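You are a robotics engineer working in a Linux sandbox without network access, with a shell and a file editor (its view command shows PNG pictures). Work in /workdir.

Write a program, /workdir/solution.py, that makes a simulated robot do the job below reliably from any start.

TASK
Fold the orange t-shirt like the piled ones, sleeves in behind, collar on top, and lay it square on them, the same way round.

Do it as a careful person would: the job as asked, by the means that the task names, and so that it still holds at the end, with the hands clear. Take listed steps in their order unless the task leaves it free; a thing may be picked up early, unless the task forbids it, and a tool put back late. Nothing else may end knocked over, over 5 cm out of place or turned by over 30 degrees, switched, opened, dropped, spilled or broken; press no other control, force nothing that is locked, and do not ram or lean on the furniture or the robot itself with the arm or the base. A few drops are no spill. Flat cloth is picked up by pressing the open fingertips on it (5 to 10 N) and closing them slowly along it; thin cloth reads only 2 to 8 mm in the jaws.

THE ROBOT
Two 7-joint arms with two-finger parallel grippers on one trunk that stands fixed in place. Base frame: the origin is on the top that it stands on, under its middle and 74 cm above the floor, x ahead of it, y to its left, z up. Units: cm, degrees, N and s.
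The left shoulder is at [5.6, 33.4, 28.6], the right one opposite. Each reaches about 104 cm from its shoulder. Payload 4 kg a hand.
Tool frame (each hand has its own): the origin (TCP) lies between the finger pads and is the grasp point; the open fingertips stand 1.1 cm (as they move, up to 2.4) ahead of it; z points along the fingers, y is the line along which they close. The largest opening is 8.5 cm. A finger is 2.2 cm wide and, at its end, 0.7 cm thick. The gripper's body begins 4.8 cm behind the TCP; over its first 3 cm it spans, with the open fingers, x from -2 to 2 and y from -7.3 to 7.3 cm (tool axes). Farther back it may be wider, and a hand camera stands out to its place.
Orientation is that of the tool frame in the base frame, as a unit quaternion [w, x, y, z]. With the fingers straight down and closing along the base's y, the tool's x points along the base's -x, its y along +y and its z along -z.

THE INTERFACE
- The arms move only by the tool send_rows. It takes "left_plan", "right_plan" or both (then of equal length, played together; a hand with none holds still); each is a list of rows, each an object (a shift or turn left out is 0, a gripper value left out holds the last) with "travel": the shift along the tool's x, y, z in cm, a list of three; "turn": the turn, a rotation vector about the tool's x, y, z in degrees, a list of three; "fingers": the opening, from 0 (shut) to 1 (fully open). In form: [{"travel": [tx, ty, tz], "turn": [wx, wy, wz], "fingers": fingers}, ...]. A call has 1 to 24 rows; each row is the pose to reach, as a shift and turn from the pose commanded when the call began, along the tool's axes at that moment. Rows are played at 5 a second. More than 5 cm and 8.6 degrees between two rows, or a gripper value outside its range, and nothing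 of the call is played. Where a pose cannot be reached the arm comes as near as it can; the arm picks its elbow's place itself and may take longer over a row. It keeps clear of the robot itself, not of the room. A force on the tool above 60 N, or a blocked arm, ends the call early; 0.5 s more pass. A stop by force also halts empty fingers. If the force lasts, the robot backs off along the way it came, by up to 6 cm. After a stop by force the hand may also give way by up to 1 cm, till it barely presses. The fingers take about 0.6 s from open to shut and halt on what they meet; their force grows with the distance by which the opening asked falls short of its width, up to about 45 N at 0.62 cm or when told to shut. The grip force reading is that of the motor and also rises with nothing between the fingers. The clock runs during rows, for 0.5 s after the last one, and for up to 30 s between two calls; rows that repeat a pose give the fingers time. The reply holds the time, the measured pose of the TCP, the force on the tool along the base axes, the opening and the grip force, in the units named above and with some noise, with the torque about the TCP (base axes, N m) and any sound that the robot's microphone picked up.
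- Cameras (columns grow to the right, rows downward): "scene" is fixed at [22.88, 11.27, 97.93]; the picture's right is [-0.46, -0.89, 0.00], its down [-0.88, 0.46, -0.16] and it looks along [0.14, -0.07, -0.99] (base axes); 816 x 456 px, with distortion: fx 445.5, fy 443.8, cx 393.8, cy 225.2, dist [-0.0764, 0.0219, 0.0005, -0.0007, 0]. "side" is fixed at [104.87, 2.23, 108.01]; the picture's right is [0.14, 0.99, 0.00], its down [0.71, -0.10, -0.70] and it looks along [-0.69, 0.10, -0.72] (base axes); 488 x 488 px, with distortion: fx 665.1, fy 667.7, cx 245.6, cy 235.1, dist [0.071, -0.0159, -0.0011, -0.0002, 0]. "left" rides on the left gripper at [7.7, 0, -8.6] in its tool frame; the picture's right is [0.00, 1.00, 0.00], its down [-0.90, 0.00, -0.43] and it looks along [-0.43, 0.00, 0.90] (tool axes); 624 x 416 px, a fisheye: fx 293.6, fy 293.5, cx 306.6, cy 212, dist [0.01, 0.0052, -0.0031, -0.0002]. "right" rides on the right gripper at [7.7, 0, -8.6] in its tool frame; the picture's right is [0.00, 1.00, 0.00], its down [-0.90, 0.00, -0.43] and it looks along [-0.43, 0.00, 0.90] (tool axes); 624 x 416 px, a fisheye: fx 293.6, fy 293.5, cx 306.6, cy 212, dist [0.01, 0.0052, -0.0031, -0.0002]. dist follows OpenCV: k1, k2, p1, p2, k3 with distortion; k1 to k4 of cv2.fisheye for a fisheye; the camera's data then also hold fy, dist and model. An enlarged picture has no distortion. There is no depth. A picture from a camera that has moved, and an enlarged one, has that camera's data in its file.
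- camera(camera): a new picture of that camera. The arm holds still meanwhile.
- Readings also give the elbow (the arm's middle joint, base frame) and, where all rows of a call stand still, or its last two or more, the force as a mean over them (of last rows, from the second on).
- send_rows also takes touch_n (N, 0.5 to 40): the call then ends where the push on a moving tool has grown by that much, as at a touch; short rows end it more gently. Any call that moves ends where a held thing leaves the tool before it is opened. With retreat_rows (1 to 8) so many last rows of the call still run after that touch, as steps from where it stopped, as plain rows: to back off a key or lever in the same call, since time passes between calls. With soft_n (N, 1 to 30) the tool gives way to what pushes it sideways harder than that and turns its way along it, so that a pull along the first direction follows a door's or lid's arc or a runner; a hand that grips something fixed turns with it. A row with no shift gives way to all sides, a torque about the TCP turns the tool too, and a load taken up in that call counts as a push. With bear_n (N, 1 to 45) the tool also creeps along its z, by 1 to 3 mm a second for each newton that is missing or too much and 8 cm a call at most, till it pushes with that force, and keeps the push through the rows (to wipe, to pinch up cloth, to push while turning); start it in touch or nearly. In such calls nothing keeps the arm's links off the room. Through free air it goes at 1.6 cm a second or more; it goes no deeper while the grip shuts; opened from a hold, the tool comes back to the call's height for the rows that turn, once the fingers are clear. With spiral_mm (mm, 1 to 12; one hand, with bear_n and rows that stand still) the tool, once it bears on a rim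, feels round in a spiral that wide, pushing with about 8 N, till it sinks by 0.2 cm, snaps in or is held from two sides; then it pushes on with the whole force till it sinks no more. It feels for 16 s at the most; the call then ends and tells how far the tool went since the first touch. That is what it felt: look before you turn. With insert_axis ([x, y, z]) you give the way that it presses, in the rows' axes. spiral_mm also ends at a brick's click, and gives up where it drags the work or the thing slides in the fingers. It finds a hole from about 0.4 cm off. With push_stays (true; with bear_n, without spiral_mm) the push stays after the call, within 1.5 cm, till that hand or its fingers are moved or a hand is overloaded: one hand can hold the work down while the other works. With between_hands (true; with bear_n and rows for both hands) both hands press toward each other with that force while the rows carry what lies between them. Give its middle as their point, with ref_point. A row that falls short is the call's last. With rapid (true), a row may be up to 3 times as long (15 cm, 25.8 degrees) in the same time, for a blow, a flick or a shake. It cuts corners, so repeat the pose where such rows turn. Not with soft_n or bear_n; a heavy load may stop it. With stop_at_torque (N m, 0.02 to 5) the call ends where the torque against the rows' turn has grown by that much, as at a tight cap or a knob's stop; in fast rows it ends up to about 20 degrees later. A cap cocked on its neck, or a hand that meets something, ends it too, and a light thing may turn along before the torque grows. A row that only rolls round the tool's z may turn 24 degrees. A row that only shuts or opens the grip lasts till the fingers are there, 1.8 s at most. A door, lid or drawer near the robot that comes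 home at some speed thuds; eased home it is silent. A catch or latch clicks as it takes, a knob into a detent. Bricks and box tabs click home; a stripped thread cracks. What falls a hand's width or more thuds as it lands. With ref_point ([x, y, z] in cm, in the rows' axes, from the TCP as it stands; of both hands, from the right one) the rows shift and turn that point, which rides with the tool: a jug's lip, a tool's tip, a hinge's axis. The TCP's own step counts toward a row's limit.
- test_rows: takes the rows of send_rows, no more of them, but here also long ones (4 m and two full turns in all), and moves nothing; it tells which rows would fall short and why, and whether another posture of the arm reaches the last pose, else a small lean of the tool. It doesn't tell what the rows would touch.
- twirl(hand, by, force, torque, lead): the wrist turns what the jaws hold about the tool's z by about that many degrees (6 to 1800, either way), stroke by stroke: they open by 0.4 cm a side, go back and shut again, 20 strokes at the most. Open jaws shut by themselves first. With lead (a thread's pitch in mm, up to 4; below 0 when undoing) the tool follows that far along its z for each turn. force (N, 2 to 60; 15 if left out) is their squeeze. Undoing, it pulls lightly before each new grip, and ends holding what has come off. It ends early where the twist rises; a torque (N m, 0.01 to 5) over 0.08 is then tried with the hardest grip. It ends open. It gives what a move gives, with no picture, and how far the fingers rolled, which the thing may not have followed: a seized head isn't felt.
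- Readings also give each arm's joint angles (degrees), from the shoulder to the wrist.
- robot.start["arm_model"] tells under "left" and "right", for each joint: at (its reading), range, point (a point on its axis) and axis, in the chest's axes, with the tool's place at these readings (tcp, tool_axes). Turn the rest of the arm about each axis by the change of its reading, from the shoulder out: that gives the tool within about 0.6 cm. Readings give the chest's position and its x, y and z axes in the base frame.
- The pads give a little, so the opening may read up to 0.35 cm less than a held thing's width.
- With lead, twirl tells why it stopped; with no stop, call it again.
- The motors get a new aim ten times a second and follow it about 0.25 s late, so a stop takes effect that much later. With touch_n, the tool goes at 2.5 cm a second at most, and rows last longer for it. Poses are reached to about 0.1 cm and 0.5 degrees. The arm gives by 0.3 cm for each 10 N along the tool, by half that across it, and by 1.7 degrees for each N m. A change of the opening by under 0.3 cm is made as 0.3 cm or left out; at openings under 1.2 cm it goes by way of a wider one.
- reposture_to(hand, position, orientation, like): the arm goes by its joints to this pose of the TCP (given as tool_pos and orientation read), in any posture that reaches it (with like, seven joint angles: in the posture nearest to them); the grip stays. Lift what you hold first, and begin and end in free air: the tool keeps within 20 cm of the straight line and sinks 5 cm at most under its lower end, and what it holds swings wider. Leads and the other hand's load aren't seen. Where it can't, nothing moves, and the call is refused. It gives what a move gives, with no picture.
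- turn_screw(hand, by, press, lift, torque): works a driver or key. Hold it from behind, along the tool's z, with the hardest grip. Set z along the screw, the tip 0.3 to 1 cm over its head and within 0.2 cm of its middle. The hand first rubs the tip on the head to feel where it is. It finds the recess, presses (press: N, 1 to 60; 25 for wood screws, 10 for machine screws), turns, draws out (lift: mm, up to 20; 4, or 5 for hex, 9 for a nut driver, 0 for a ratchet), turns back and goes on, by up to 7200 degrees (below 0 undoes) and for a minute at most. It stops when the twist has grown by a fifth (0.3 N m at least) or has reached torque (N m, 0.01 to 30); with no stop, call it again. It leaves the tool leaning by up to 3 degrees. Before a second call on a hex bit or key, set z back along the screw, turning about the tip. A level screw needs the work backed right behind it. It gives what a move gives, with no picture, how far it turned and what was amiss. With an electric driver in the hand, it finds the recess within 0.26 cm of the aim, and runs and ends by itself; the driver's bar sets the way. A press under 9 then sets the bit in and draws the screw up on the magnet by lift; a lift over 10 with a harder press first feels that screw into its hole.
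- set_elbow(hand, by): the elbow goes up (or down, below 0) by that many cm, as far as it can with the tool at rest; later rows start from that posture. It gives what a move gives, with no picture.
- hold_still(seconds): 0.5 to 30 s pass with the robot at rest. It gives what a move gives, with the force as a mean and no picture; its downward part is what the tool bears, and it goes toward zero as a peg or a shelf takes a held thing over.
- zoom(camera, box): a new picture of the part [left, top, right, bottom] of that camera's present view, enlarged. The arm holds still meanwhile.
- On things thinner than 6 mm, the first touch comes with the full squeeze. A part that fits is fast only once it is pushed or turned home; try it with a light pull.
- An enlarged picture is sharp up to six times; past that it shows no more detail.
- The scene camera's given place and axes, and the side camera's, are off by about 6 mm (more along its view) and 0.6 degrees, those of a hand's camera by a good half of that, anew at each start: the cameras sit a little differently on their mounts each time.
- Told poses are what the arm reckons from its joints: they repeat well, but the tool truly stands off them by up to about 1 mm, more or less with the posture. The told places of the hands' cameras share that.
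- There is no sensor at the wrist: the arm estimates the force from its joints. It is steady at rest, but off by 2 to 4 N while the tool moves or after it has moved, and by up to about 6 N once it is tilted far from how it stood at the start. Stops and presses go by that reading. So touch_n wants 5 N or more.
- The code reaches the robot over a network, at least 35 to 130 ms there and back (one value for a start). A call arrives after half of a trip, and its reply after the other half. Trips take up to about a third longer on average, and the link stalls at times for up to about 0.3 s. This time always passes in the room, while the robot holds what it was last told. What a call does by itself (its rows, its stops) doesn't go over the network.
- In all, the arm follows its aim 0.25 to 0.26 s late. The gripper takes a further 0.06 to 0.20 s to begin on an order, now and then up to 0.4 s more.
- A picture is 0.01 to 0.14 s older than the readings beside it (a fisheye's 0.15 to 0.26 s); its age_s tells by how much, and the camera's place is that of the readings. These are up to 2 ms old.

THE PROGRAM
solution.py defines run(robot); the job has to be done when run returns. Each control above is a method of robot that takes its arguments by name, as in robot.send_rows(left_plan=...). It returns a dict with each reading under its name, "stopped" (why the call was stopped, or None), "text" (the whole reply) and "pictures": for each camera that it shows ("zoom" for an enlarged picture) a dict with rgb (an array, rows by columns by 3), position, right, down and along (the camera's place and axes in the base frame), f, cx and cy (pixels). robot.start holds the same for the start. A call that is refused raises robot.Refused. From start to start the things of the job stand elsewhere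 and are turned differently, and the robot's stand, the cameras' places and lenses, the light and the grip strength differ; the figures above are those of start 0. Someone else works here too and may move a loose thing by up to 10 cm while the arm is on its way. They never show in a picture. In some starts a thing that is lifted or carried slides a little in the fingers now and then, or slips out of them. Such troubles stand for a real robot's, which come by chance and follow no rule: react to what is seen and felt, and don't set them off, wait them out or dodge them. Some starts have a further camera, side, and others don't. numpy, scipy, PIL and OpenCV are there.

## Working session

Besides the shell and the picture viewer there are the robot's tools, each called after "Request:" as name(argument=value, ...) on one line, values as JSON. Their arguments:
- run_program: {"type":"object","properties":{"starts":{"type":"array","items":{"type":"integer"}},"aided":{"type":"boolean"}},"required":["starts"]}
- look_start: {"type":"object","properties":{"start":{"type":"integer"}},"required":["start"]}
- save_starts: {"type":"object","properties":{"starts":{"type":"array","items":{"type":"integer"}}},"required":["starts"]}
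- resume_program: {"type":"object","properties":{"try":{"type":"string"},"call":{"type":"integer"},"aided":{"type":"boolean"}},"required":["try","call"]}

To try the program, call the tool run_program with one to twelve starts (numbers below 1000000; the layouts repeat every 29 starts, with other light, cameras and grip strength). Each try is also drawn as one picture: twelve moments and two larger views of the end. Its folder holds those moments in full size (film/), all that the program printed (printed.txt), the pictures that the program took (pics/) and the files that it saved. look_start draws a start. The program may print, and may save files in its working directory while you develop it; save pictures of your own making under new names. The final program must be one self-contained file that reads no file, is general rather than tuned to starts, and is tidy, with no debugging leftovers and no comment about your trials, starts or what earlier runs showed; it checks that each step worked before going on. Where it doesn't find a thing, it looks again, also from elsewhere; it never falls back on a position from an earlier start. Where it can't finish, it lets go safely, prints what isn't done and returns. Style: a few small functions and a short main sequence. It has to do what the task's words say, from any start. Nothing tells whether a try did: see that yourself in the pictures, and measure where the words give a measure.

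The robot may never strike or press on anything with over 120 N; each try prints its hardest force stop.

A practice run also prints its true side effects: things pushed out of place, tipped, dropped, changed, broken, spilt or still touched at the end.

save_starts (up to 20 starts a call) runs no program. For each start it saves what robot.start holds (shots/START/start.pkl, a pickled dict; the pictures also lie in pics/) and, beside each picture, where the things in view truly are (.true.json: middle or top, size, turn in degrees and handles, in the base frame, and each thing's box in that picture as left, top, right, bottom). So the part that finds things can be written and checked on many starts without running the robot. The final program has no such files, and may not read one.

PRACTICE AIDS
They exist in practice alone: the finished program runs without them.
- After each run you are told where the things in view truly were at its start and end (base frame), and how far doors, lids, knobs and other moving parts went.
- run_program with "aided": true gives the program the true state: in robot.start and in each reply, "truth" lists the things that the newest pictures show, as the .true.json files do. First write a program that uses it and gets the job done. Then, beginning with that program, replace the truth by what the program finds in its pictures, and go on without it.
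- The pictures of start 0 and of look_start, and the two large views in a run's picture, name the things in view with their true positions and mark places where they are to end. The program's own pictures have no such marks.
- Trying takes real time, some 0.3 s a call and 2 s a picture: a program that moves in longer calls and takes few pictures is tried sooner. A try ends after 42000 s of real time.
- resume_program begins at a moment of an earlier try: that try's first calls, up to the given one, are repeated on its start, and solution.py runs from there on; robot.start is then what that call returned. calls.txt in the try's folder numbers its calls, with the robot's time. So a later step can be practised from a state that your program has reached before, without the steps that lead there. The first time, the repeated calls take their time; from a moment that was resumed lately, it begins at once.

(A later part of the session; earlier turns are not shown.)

```bash
cd /workdir && wc -l src/*.py && md5sum solution.py && cat src/a_base.py src/b_see.py
```

```text
   68 src/a_base.py
  227 src/b_see.py
  284 src/c_arm.py
  703 src/d_job.py
 1282 total
f669859f22fc56b14cb962ad0e9929ec  solution.py
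"""Fold the orange t-shirt like the piled ones and lay it square on them.

Places on the table are complex numbers (x + iy, cm) and directions are unit complex numbers.
A tool pose is [x, y, z, yaw, lean x, lean y]: the fingers point down but for the lean, and
yaw is the bearing of the hand's camera.
"""
import contextlib
import itertools
from collections import namedtuple

import cv2
import numpy as np
from scipy import ndimage
from scipy.spatial import cKDTree
from scipy.spatial.transform import Rotation


class Setback(Exception):
    """A step did not come out as it should."""


class Impasse(Exception):
    """The job cannot be finished."""


def heading(degrees):
    return np.exp(1j * np.radians(degrees))


def bearing(direction):
    return np.degrees(np.angle(direction))


def unit(vector):
    return vector / (np.abs(vector) + 1e-9)


def wrap(degrees):
    return (degrees + 180) % 360 - 180


def over(value):
    return np.maximum(value, 0)


def cheapest(results):
    return min(results, key=lambda result: result[0])


def xy(places):
    return np.stack([np.real(places), np.imag(places)], -1)


def trace(corners, step=0.5):
    """Evenly spaced points along a line through the corners."""
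    corners = np.asarray(corners, complex)
    along = np.r_[0, np.cumsum(np.abs(np.diff(corners)))]
    return np.interp(np.arange(step / 2, along[-1], step), along, corners)


class Frame(namedtuple("Frame", "origin ahead")):
    """A place and a direction on the table; local points are ahead + i * leftward."""

    def world(self, local):
        return self.origin + self.ahead * local

    def local(self, world):
        return (world - self.origin) / self.ahead


# ---------------------------------------------------------------- seeing

CELL = 0.25
MAP_CORNER = -20 - 90j
MAP = MAP_CORNER + CELL * (np.arange(480)[:, None] + 1j * np.arange(720))


def lookup(layer, places):
    """The values of a map layer at these places."""
    cells = np.rint(xy(np.asarray(places) - MAP_CORNER) / CELL).astype(int)
    return layer[np.clip(cells[..., 0], 0, MAP.shape[0] - 1), np.clip(cells[..., 1], 0, MAP.shape[1] - 1)]


def disc(radius):
    size = 2 * round(radius / CELL) + 1
    return cv2.getStructuringElement(cv2.MORPH_ELLIPSE, (size, size))


def morph(mask, operation, radius):
    return cv2.morphologyEx(mask.astype(np.uint8), operation, disc(radius)) > 0


def depth_in(mask):
    """How far each cell lies inside the mask, in cm; below 0 outside."""
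    inside, outside = (cv2.distanceTransform(m.astype(np.uint8), cv2.DIST_L2, 5) for m in (mask, ~mask))
    return CELL * np.clip(inside - outside - np.where(mask, 0.5, -0.5), -400, 400)


def largest(mask):
    labels, count = ndimage.label(mask)
    return labels == 1 + np.argmax(np.bincount(labels.ravel())[1:]) if count else mask


def area(mask):
    return mask.sum() * CELL ** 2


def outline(mask):
    """The points round a mask, anticlockwise."""
    ring = max(cv2.findContours(mask.astype(np.uint8), cv2.RETR_EXTERNAL, cv2.CHAIN_APPROX_NONE)[0], key=len)
    return trace(MAP[ring[:, 0, 1], ring[:, 0, 0]], CELL)


def from_above(picture, height):
    """A hand camera's picture redrawn on the map, for things at that height; black where unseen."""
    rays = np.dstack([MAP.real, MAP.imag, np.full(MAP.shape, height)]) - picture["position"]
    right, down, along = (rays @ np.asarray(picture[axis]) for axis in ("right", "down", "along"))
    off_axis = np.hypot(right, down) + 1e-9
    angle = np.arctan2(off_axis, along)
    scale = angle * np.polyval([*picture["dist"][3::-1], 1], angle ** 2) / off_axis
    columns = np.where(angle < 1.05, right * scale * picture["f"] + picture["cx"], -9)
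    rows = down * scale * picture["fy"] + picture["cy"]
    return cv2.remap(picture["rgb"], columns.astype(np.float32), rows.astype(np.float32), cv2.INTER_LINEAR)


def tints(image, blur):
    """Redness, yellowness and brightness of each cell."""
    smooth = cv2.GaussianBlur(image.astype(np.float32), (0, 0), blur / CELL)
    red, green, blue = np.log(smooth + 6).transpose(2, 0, 1)
    return red - green, green - blue, smooth.max(2)


View = namedtuple("View", "shirt printed blue seen image")


def read_view(picture, height=0.4):
    """Masks of the orange shirt, its yellow print, the blue pile and all that the picture shows."""
    image = from_above(picture, height)
    redness, yellowness, brightness = tints(image, 0.2)
    seen = morph(brightness > 28, cv2.MORPH_OPEN, 0.5)
    bare = seen & (np.abs(redness - 0.2) < 0.3)
    bare_red, bare_yellow = (np.median(tint[bare]) if bare.any() else 0.2 for tint in (redness, yellowness))
    orange = seen & (redness > bare_red + 0.26)
    if area(orange) > 50:
        orange &= redness > (bare_red + np.percentile(redness[orange], 30)) / 2 - 0.03
    printed = morph(seen & ~orange & (yellowness > bare_yellow + 0.45), cv2.MORPH_OPEN, 0.5)
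    printed &= morph(orange, cv2.MORPH_DILATE, 3)
    shirt = morph(morph(orange | printed, cv2.MORPH_CLOSE, 0.5), cv2.MORPH_OPEN, 0.5)
    shirt = ndimage.binary_fill_holes(largest(shirt))
    blue = largest(morph(seen & (redness + yellowness < bare_red + bare_yellow - 0.65), cv2.MORPH_OPEN, 0.5))
    return View(shirt, printed & shirt, ndimage.binary_fill_holes(blue), seen, image)


def grain_of(image):
    """The run of the stripes at each cell, as a doubled angle; long where they are all parallel."""
    shade = np.log(image[..., 1].astype(np.float32) + 6)
    slope_x, slope_y = np.gradient(cv2.GaussianBlur(shade, (0, 0), 1) - cv2.GaussianBlur(shade, (0, 0), 4))
    return ndimage.gaussian_filter(unit((slope_x + 1j * slope_y) ** 2), 1.5 / CELL)


def woodiness(picture):
    """How much each cell looks like the top before the robot (-2 to 2, 0 if unknown), and its grain."""
    image, view = from_above(picture, 0), read_view(picture)
    redness, yellowness, brightness = tints(image, 0.7)
    cloth = morph(view.shirt | view.blue, cv2.MORPH_DILATE, 4)
    known = morph(view.seen & (brightness > 55), cv2.MORPH_ERODE, 2.5) & ~cloth
    sample = known & (np.abs(MAP - 20) < 25)
    hue, grain = yellowness - 1.7 * redness, grain_of(image)
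    run = unit((grain * np.abs(grain) ** 6)[sample].sum())
    score = np.clip((hue - np.percentile(hue[sample], 60)) / 0.03 + 1.2, -1, 1)
    score += np.clip(((grain / run).real - 0.45) / 0.25, -1, 1)
    return np.where(cloth, 1, score * known), run


def find_table(pictures):
    """The bare table top: the rectangle that holds the most wood, less what stands on it."""
    scores, runs = zip(*map(woodiness, pictures))
    wood, places = ((np.sum(scores, 0) - 0.3) * (MAP.real > 10))[::2, ::2].ravel(), MAP[::2, ::2].ravel()
    best = -np.inf
    for across in np.sqrt(unit(sum(runs))) * heading(np.arange(-2, 2.1)):
        ways = across * 1j ** np.arange(4)
        reach = (places / ways[:, None]).real
        least = (FOOTINGS / ways[:, None]).real.max(1) + 4
        edges = least + 20
        for side in [*range(4)] * 2:
            within = np.delete(reach < edges[:, None], side, 0).all(0) & (reach[side] > least[side])
            gain = np.cumsum(np.bincount((2 * (reach[side, within] - least[side])).astype(int), wood[within], 1))
            edges[side] = least[side] + (1 + np.argmax(gain)) / 2
        total = wood[(reach < edges[:, None]).all(0)].sum()
        if total > best:
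            best, top = total, ((MAP / ways[:, None, None]).real < edges[:, None, None]).all(0)
    foreign = ndimage.gaussian_filter(np.max(scores, 0), 2 / CELL) < 0.2
    foreign = morph(foreign & top & (MAP.real > 20), cv2.MORPH_OPEN, 4)
    return top, morph(foreign, cv2.MORPH_DILATE, 4)


Box = namedtuple("Box", "frame length width")
PILE_TOP = 4.2


def find_pile(view):
    """The top shirt of the pile, its frame pointing to the collar, and whether it is in full view."""
    middle, size, angle = cv2.minAreaRect(xy(outline(view.blue)).astype(np.float32))
    width, length = sorted(size)
    frame = Frame(complex(*middle), heading(angle + 90 * (size[1] > size[0])))
    local = frame.local(MAP[view.blue])
    central = local.real[np.abs(local.imag) < 2]
    if central.max() + central.min() > 0:
        frame = Frame(frame.origin, -frame.ahead)
    hidden = morph(view.blue, cv2.MORPH_DILATE, 1.5) & view.shirt
    return Box(frame, length, width), area(view.blue) > 0.85 * length * width and area(hidden) < 9


# The flat shirt from the middle between its neck points: toward the collar + i * across.
NECK, SHOULDER, CUFF, ARMPIT, HEM = 5.35j, -4.2 + 14j, -12.7 + 24.3j, -17.4 + 15.3j, -41.5 + 15.3j
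NECKLINE = [np.conj(NECK), -1.4 - 2.6j, -1.7, -1.4 + 2.6j, NECK]
UPPER_EDGE = [[-2 - 9.5j, *NECKLINE, SHOULDER, CUFF, -18.6 + 20.3j, ARMPIT]]
YOKE = [[-2.7 - 11j, *NECKLINE, -2.7 + 11j]]
COLLAR = [[-0.7 - 6.4j, -5.1j, -0.9 - 3j, -1.25, -0.9 + 3j, 5.1j, -0.7 + 6.4j]]
SKIRT = [[HEM + 17, HEM, np.conj(HEM), np.conj(HEM) + 17]]


def mirrored(edges):
    return [np.conj(edge[::-1]) for edge in edges]


def frames_round(frame, shift, turn, shifts=5, turns=5):
    steps = np.linspace(-shift, shift, shifts)
    x, y, angle = (grid.reshape(-1, 1) for grid in np.meshgrid(steps, steps, np.linspace(-turn, turn, turns)))
    return Frame(frame.origin + x + 1j * y, frame.ahead * heading(angle))


def match(mask, edges, near=None, hidden=None, within=12):
    """The least misfit in cm of these anticlockwise edges on the mask's outline, and the frame in which they lie so.

    Where a map layer tells that cloth may be hidden, a miss counts for little.
    """
    lines = [trace(edge, 1.0) for edge in edges]
    inward = np.concatenate([1j * unit(np.gradient(line)) for line in lines])
    points, depth = np.concatenate(lines), depth_in(mask)
    pivot = points.mean()
    probes, wanted = np.r_[points + 0.6 * inward, points - 0.6 * inward] - pivot, np.repeat([0.6, -0.6], len(points))
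    worst = np.full(MAP.shape, 2.5) if hidden is None else np.where(hidden & (depth > -7), 0.8, 2.5)

    def best(frames, every=1):
        places = frames.world(probes[::every])
        misses = np.minimum(np.abs(lookup(depth, places) - wanted[::every]), lookup(worst, places))
        errors = np.sqrt((misses ** 2).mean(1))
        return [(errors[k], Frame(frames.origin[k, 0], frames.ahead[k, 0])) for k in np.argsort(errors)[:12]]

    if near:
        seeds = best(frames_round(Frame(near.world(pivot), near.ahead), within, 24, 25, 13), 2)[:1]
    else:
        spots = MAP[::5, ::5][depth[::5, ::5] > -3]
        origins, angles = (grid.reshape(-1, 1) for grid in np.meshgrid(spots, np.arange(0, 360, 8)))
        seeds = best(Frame(origins, heading(angles)), 3)
    for shift, turn in ((1, 4), (0.3, 1.2)):
        seeds = [best(frames_round(frame, shift, turn))[0] for _, frame in seeds]
    error, frame = cheapest(seeds)
    return error, Frame(frame.world(-pivot), frame.ahead)


def likeliest_match(mask, edges, guess, hidden=None):
    """Like match, but a fit near the guess goes before a slightly better one elsewhere."""
    near, anywhere = (match(mask, edges, frame, hidden) for frame in (guess, None))
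    return near if near[0] < anywhere[0] + 0.25 else anywhere


def find_collar(shirt, guess):
    """How unlike a collar the outline is near a guess (1 is too unlike), and the middle between its points."""
    misfit, collar = match(shirt, COLLAR, guess, within=4.5)
    return misfit / 0.45, collar.origin


def creasing(view, frame):
    """How steeply the shading of the plain cloth changes across the middle of a folded shirt, per cm."""
    redness, _, brightness = tints(view.image, 0.35)
    plain = morph(view.shirt & (redness > np.median(redness[view.shirt]) - 0.15), cv2.MORPH_ERODE, 1)
    plain &= np.abs(frame.local(MAP).real + 1.5) < 6
    slope_x, slope_y = np.gradient(np.log(brightness + 6), CELL)
    return np.sqrt((((slope_x + 1j * slope_y) / frame.ahead).imag[plain] ** 2).sum() / (plain.sum() + 1))


def corner_at(mask, tip):
    """A frame at a place on the mask's outline that points out of the mask."""
    return Frame(tip, unit(tip - MAP[mask & (np.abs(MAP - tip) < 5)].mean()))


def box_round(mask, ahead):
    """The tightest box round a mask that points roughly that way."""
    directions = ahead * heading(np.arange(-20, 20.1, 0.5))
    local = xy(outline(mask) / directions[:, None])
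    low, high = np.percentile(local, [2, 98], axis=1)
    k = np.argmin((high - low).prod(1))
    return Box(Frame(complex(*(high + low)[k] / 2) * directions[k], directions[k]), *(high - low)[k])
```

```bash
cd /workdir && cat src/c_arm.py
```

```text
# ---------------------------------------------------------------- arms

HANDS = ("left", "right")
BASE = {"left": 6 + 33j, "right": 6 - 33j}
FOOTINGS = np.array([0, *BASE.values()])
SHOULDER_HEIGHT, UPPER_ARM, FOREARM = 28.6, 42.1, 31.4
TIP, WRIST = 2.4, 33.4  # from the shut fingertips back to the TCP, and to the wrist
HAND_BALLS = np.array([[0, 0, -2, 2], [0, 2.6, -7, 2.8], [0, -2.6, -7, 2.8], [0, 0, -12.5, 4.3], [0, 0, -19, 4.6],
                       [0, 0, -26, 4.6], [0, 0, -WRIST, 5.2], [7.7, 0, -12, 2.7], [5.5, 2.5, -18.5, 3],
                       [5.5, -2.5, -18.5, 3]])
FIXED_BALLS = np.array([[0, 0, 3, 6], [2, 0, 10, 5], [-13, 0, 70, 12]] + [[-z / 4, 0, z, 3] for z in range(18, 60, 7)]
                       + [[base.real, base.imag, z, 5] for base in BASE.values() for z in (4, 12, 20, 28)])
LOW, HOVER, FARTHEST = 9, 12, 68  # heights of the fingertips, and how far ahead any part of an arm may go
LINK_RADII = [5.4, 6.5, 8, 5.2, 6, 7.5, 9]  # wider toward the elbow, which the arm places by itself
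LEANS = np.r_[0, (np.array([[10], [22], [35], [50], [68]]) * heading(np.arange(0, 360, 30))).ravel()]


def make_pose(place, height, yaw, lean=0):
    return np.stack(np.broadcast_arrays(np.real(place), np.imag(place), height, yaw, np.real(lean), np.imag(lean)), -1)


def place_of(pose):
    return pose[..., 0] + 1j * pose[..., 1]


def raised(pose, by):
    return pose + make_pose(0, by, 0)


def turned(poses):
    """The tool's rotations at these poses."""
    _, _, _, yaw, lean_x, lean_y = np.reshape(poses, (-1, 6)).T
    upright = Rotation.from_euler("xz", np.c_[np.full_like(yaw, 180), yaw], degrees=True)
    return Rotation.from_rotvec(np.c_[lean_y, -lean_x, 0 * yaw], degrees=True) * upright


def dot(a, b):
    return (a * b).sum(-1, keepdims=True)


def normed(vectors):
    return vectors / np.sqrt(dot(vectors, vectors) + 1e-9)


def gaps(balls, others):
    """The least gap between each set of balls and each other set."""
    a, b = balls.reshape(-1, 4), others.reshape(-1, 4)
    squares = dot(a[:, :3], a[:, :3]) + dot(b[:, :3], b[:, :3]).T - 2 * a[:, :3] @ b[:, :3].T
    gap = np.sqrt(over(squares)) - a[:, 3:] - b[:, 3]
    return gap.reshape(*balls.shape[:2], *others.shape[:2]).min((1, 3))


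def posture(hand, poses):
    """How awkward these poses are for the arm with its elbow up, and balls that cover the arm."""
    poses = np.reshape(poses, (-1, 6))
    axes = turned(poses).as_matrix()
    centres = poses[:, None, :3] + HAND_BALLS[:, :3] @ axes.transpose(0, 2, 1)
    shoulder, wrist = np.r_[xy(BASE[hand]), SHOULDER_HEIGHT], centres[:, 6]
    span, line = np.linalg.norm(wrist - shoulder, axis=1, keepdims=True), normed(wrist - shoulder)
    along = (UPPER_ARM ** 2 - FOREARM ** 2 + span ** 2) / (2 * span)
    upward = normed([0, 0, 1] - line * line[:, 2:])
    elbow = shoulder + along * line + np.sqrt(over(UPPER_ARM ** 2 - along ** 2)) * upward
    forearm, fingers = normed(wrist - elbow), axes[..., 2]
    hinge, outward = normed(np.cross(fingers, forearm)), place_of(wrist) - BASE[hand]
    bend = np.degrees(np.arccos(np.clip(dot(forearm, fingers)[:, 0], -1, 1)))
    roll = np.degrees(np.arccos(np.clip(dot(hinge, axes[..., 1])[:, 0], -1, 1)))
    roll = np.maximum(roll, np.abs(poses[:, 3] - bearing(outward)))
    links = np.stack([start + share * (elbow - start) for start in (wrist, shoulder + 0 * wrist)
                      for share in (0.25, 0.5, 0.75)] + [elbow], 1)
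    balls = np.concatenate([np.dstack([centres, 0 * centres[..., 0] + HAND_BALLS[:, 3]]),
                            np.dstack([links, 0 * links[..., 0] + LINK_RADII])], 1)
    room = np.minimum(gaps(balls[:, :12], FIXED_BALLS[None])[:, 0], (balls[:, 1:, 2] - balls[:, 1:, 3]).min(1))
    behind, ahead = ((BASE[hand] - place_of(elbow)) / unit(outward)).real, (balls[..., 0] + balls[..., 3]).max(1)
    excess = [29.5 - span[:, 0], span[:, 0] - 68, (bend - 102) / 3, (25 - bend) / 4, (roll - 130) / 9,
              (behind - 3) / 3, (20 - np.abs(outward)) / 3, (-3 - outward.real) / 3, 1.5 * (2.5 - room),
              ahead - FARTHEST]
    return (over(np.array(excess)) ** 2).sum(0), balls


class Course:
    """A hand's way with the leans it could take at each pose.

    For a pinch both fingertips stay level. With a roll, the hand keeps that lean along the pinched ridge.
    """

    def __init__(self, hand, way, surcharge=0, roll=None):
        low, ridge = way[:, 2:3] < LOW, heading(way[:, 3:4])
        self.leans = np.tile(LEANS, (len(way), 1)) if roll is None else ridge * (roll + 1j * np.linspace(-48, 48, 9))
        if low[0]:
            self.leans[0] = ridge[0] * (np.linspace(-42, 42, len(LEANS)) if roll is None else roll)
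        self.hand, self.poses = hand, way[:, None] + make_pose(0, 0, 0, self.leans)
        strain, balls = posture(hand, self.poses)
        self.costs = strain.reshape(self.leans.shape) + np.abs(self.leans) ** 2 / np.where(low, 900, 2400)
        self.costs += surcharge / len(way)
        if low[0]:
            self.costs[0] += posture(hand, raised(self.poses[0], HOVER))[0]
        self.balls = balls.reshape(*self.leans.shape, -1, 4)
        self.least = self.costs.min(1).sum()

    def costs_after(self, k, last):
        """The costs of the leans at a pose after that lean at the one before; the wrist keeps off the arm's base."""
        midway = place_of(self.balls[k, :, 6] + self.balls[k - 1, last, 6]) / 2 - BASE[self.hand]
        change = np.abs(self.leans[k] - self.leans[k - 1, last])
        return self.costs[k] + change ** 2 / 900 + (over(22 - np.abs(midway)) / 3) ** 2


def fit_pair(first, second, limit=np.inf):
    """The leans with which two courses stay in reach and clear of each other: the cost and the ways."""
    total, chosen = 0, []
    for k in range(len(first.poses)):
        costs = [course.costs_after(k, chosen[-1][n]) if k else course.costs[0]
                 for n, course in enumerate((first, second))]
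        for spread in (0, 6):
            a, b = (np.flatnonzero(cost <= cost.min() + spread) for cost in costs)
            clash = over(5 - gaps(first.balls[k, a], second.balls[k, b])) ** 3 / 2
            if not clash.any():
                break
        both = costs[0][a, None] + costs[1][b] + clash
        i, j = np.unravel_index(both.argmin(), both.shape)
        total += both[i, j]
        chosen.append((a[i], b[j]))
        if total > limit:
            return np.inf, None
    steps = np.arange(len(chosen))
    return total, {course.hand: course.poses[steps, pick] for course, pick in zip((first, second), zip(*chosen))}


def best_pair(pairs):
    best = np.inf, None
    for first, second in sorted(pairs, key=lambda pair: pair[0].least + pair[1].least):
        if first.least + second.least < best[0]:
            best = cheapest([best, fit_pair(first, second, best[0])])
    return best


def pinch_courses(hand, way, twists, rolls):
    """The courses of a hand for a way that begins with a pinch: either way round, and a little twisted."""
    for flip, twist, roll in itertools.product((0, 180), twists, rolls):
        course = way + make_pose(0, 0, flip + twist)
        off = course[:, 3] - bearing(place_of(course) - BASE[hand])
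        course[:, 3] -= 360 * round((off.min() + off.max()) / 720)
        yield Course(hand, course, abs(twist) / 18, roll)


def rest_pose(hand):
    outward = heading(10 * np.sign(BASE[hand].imag))
    return make_pose(BASE[hand] + 27 * outward, 44, bearing(outward))


def plan_ways(ways, twists=(0, -25, 25), rolls=(None,)):
    """Fit yaws and leans to the hands' ways: the cost, and each hand's poses. A hand with no way rests."""
    stops = len(next(iter(ways.values())))
    ways = {hand: ways.get(hand, np.tile(rest_pose(hand), (stops, 1))) for hand in HANDS}
    courses = [pinch_courses(hand, way, twists, rolls) if way[0, 2] < LOW else [Course(hand, way)]
               for hand, way in ways.items()]
    return best_pair(itertools.product(*courses))


def is_safe(ways):
    """Tell that both arms can follow these ways and stay apart."""
    (left_strain, left), (right_strain, right) = (posture(hand, ways[hand]) for hand in HANDS)
    return max(left_strain.max(), right_strain.max()) < 20 and gaps(left, right).diagonal().min() > 0


def reach_cost(hand, places):
    """A quick guess at how awkward it is to work at these places."""
    distance = np.abs(places - BASE[hand])
    excess = [(30 - distance) / 9, (20 - distance) / 3, (distance - 63) / 10, (distance - 86) / 2,
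              (19 - np.abs(places)) / 3, (12 - np.real(places)) / 4]
    return (over(np.array(excess)) ** 2).sum(0)


def pair_cost(left, right):
    """A quick guess at how awkward it is to have the hands at these places together."""
    apart = []
    for sign, hand, own, other in ((-1, "left", left, right), (1, "right", right, left)):
        seen = (other - BASE[hand]) * np.conj(unit(own - BASE[hand]))
        apart.append(np.where(seen.real < np.abs(own - BASE[hand]), sign * seen.imag, np.abs(own - other)))
    return reach_cost("left", left) + reach_cost("right", right) + (over(15 - np.minimum(*apart)) / 5) ** 2


class Rig:
    """The robot, moved by poses of the fingertips."""

    def __init__(self, robot):
        self.robot, self.state = robot, dict(robot.start)
        self.yaw, self.holding = dict.fromkeys(HANDS, 0), set()

    def call(self, control, **arguments):
        reply = getattr(self.robot, control)(**arguments)
        self.state.update(reply)
        return reply

    def time(self):
        return self.state["time_s"]

    def picture(self, hand):
        return self.call("camera", camera=hand)["pictures"][hand]

    def tool(self, hand):
        position, orientation = self.state[hand + "_tool_pos"], self.state[hand + "_orientation"]
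        return np.array(position), Rotation.from_quat(np.roll(orientation, -1))

    def pose(self, hand):
        position, rotation = self.tool(hand)
        fingers = rotation.apply([0, 0, 1])
        lean = unit(place_of(fingers)) * np.degrees(np.arccos(np.clip(-fingers[2], -1, 1)))
        yaw = -bearing(place_of((turned(make_pose(0, 0, 0, lean))[0].inv() * rotation).apply([1, 0, 0])))
        tip = position + TIP * fingers
        return make_pose(place_of(tip), tip[2], self.yaw[hand] + wrap(yaw - self.yaw[hand]), lean)

    def holds(self, hand, least=0.12):
        return least < self.state[hand + "_grip_width"] < 2.4

    def squeeze(self):
        """Ease and shut again any fingers that halted on the soft cloth short of their full force."""
        for hand in HANDS:
            if hand in self.holding and self.state[hand + "_finger_force"] < 15:
                eased = max(self.state[hand + "_grip_width"] + 0.06, 0.42)
                self.call("send_rows", **{hand + "_plan": [{"fingers": eased / 8.5}, {"fingers": 0}]})

    def settle(self, hand, pose):
        """Go to a pose by the joints, with the elbow up and the wrist bent the usual way."""
        rotation, swivel = turned(pose)[0], float(-np.sign(BASE[hand].imag) * bearing(place_of(pose) - BASE[hand]))
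        self.call("reposture_to", hand=hand, position=(pose[:3] - rotation.apply([0, 0, TIP])).tolist(),
                  orientation=np.roll(rotation.as_quat(), 1).tolist(), like=[swivel, 15, 0, 90, 0, 75, 0])
        self.yaw[hand] = pose[3]

    def unwind(self, limit=55):
        """Settle an arm whose elbow has swung out further than that or whose wrist has flipped."""
        for hand in HANDS:
            joints = self.state[hand + "_joint angles"]
            if abs(joints[2]) > limit or joints[5] < 0:
                with contextlib.suppress(self.robot.Refused):
                    self.settle(hand, self.pose(hand))

    def rows(self, hand, poses, openings):
        position, rotation = self.tool(hand)
        goals = turned(poses)
        travels = rotation.inv().apply(poses[:, :3] - goals.apply([0, 0, TIP]) - position)
        turns = (rotation.inv() * goals).as_rotvec(degrees=True)
        return [{"travel": travel.tolist(), "turn": turn.tolist(),
                 **({} if np.isnan(cm) or hand in self.holding else {"fingers": cm / 8.5})}
                for travel, turn, cm in zip(travels, turns, openings)]

    def move(self, ways, openings=np.nan, step=4.4, **options):
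        """Lead the hands through their poses together, free ones with these openings (cm); tell if they got there."""
        ways = {hand: np.vstack([self.pose(hand), way]) for hand, way in ways.items()}
        legs = np.abs(np.diff(list(ways.values()), axis=1))
        length, swing = np.linalg.norm(legs[..., :3], axis=2), np.linalg.norm(legs[..., 4:], axis=2) + legs[..., 3]
        counts = np.ceil(np.maximum(length / step, swing / 8.2).max(0) + 1e-6).astype(int)
        times = np.concatenate([k + np.arange(1, count + 1) / count for k, count in enumerate(counts)])
        openings = np.repeat(np.broadcast_to(openings, counts.shape), counts).astype(float)
        for part in np.array_split(np.arange(len(times)), np.ceil(len(times) / 24)):
            poses = {hand: np.array([np.interp(times[part], np.arange(len(way)), column) for column in way.T]).T
                     for hand, way in ways.items()}
            plans = {hand + "_plan": self.rows(hand, poses[hand], openings[part]) for hand in ways}
            stopped = self.call("send_rows", **plans, **options)["stopped"]
            self.yaw.update({hand: poses[hand][:, 3].mean() for hand in ways})
            self.yaw.update({hand: self.pose(hand)[3] for hand in ways})
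            if stopped or any(np.linalg.norm(self.pose(hand)[:3] - poses[hand][-1, :3]) > 1.5 for hand in ways):
                return False
        return True

    def glide(self, ways, openings=np.nan):
        """Like move, with the hands leaning further where reach or the other hand asks for it."""
        stops = len(next(iter(ways.values())))
        _, fitted = fit_pair(*(Course(hand, ways.get(hand, np.tile(self.pose(hand), (stops, 1)))) for hand in HANDS))
        return self.move({hand: fitted[hand] for hand in ways}, openings)

    def travel(self, goals, openings=np.nan):
        """Bring hands to new poses through free air, together or one after the other."""
        shares = np.linspace(0, 1, 7)[:, None]
        ways = {hand: self.pose(hand) + shares * (goals.get(hand, self.pose(hand)) - self.pose(hand)) for hand in HANDS}
        for hand in goals:
            ways[hand][1:-1, 2] = np.maximum(ways[hand][1:-1, 2], HOVER)
        together, early, late = np.arange(1, 7), np.minimum(np.arange(1, 13), 6), over(np.arange(-5, 7))
        timings = [(together, together)] + [(early, late), (late, early)] * (len(goals) == 2)
        _, fitted = best_pair([[Course(hand, ways[hand][timing], len(timing) / 6)
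                                for hand, timing in zip(HANDS, pair)] for pair in timings])
        if not self.move({hand: np.vstack([fitted[hand][:-1], goals[hand]]) for hand in goals}, openings):
            raise Setback("a hand did not get to its place")
```

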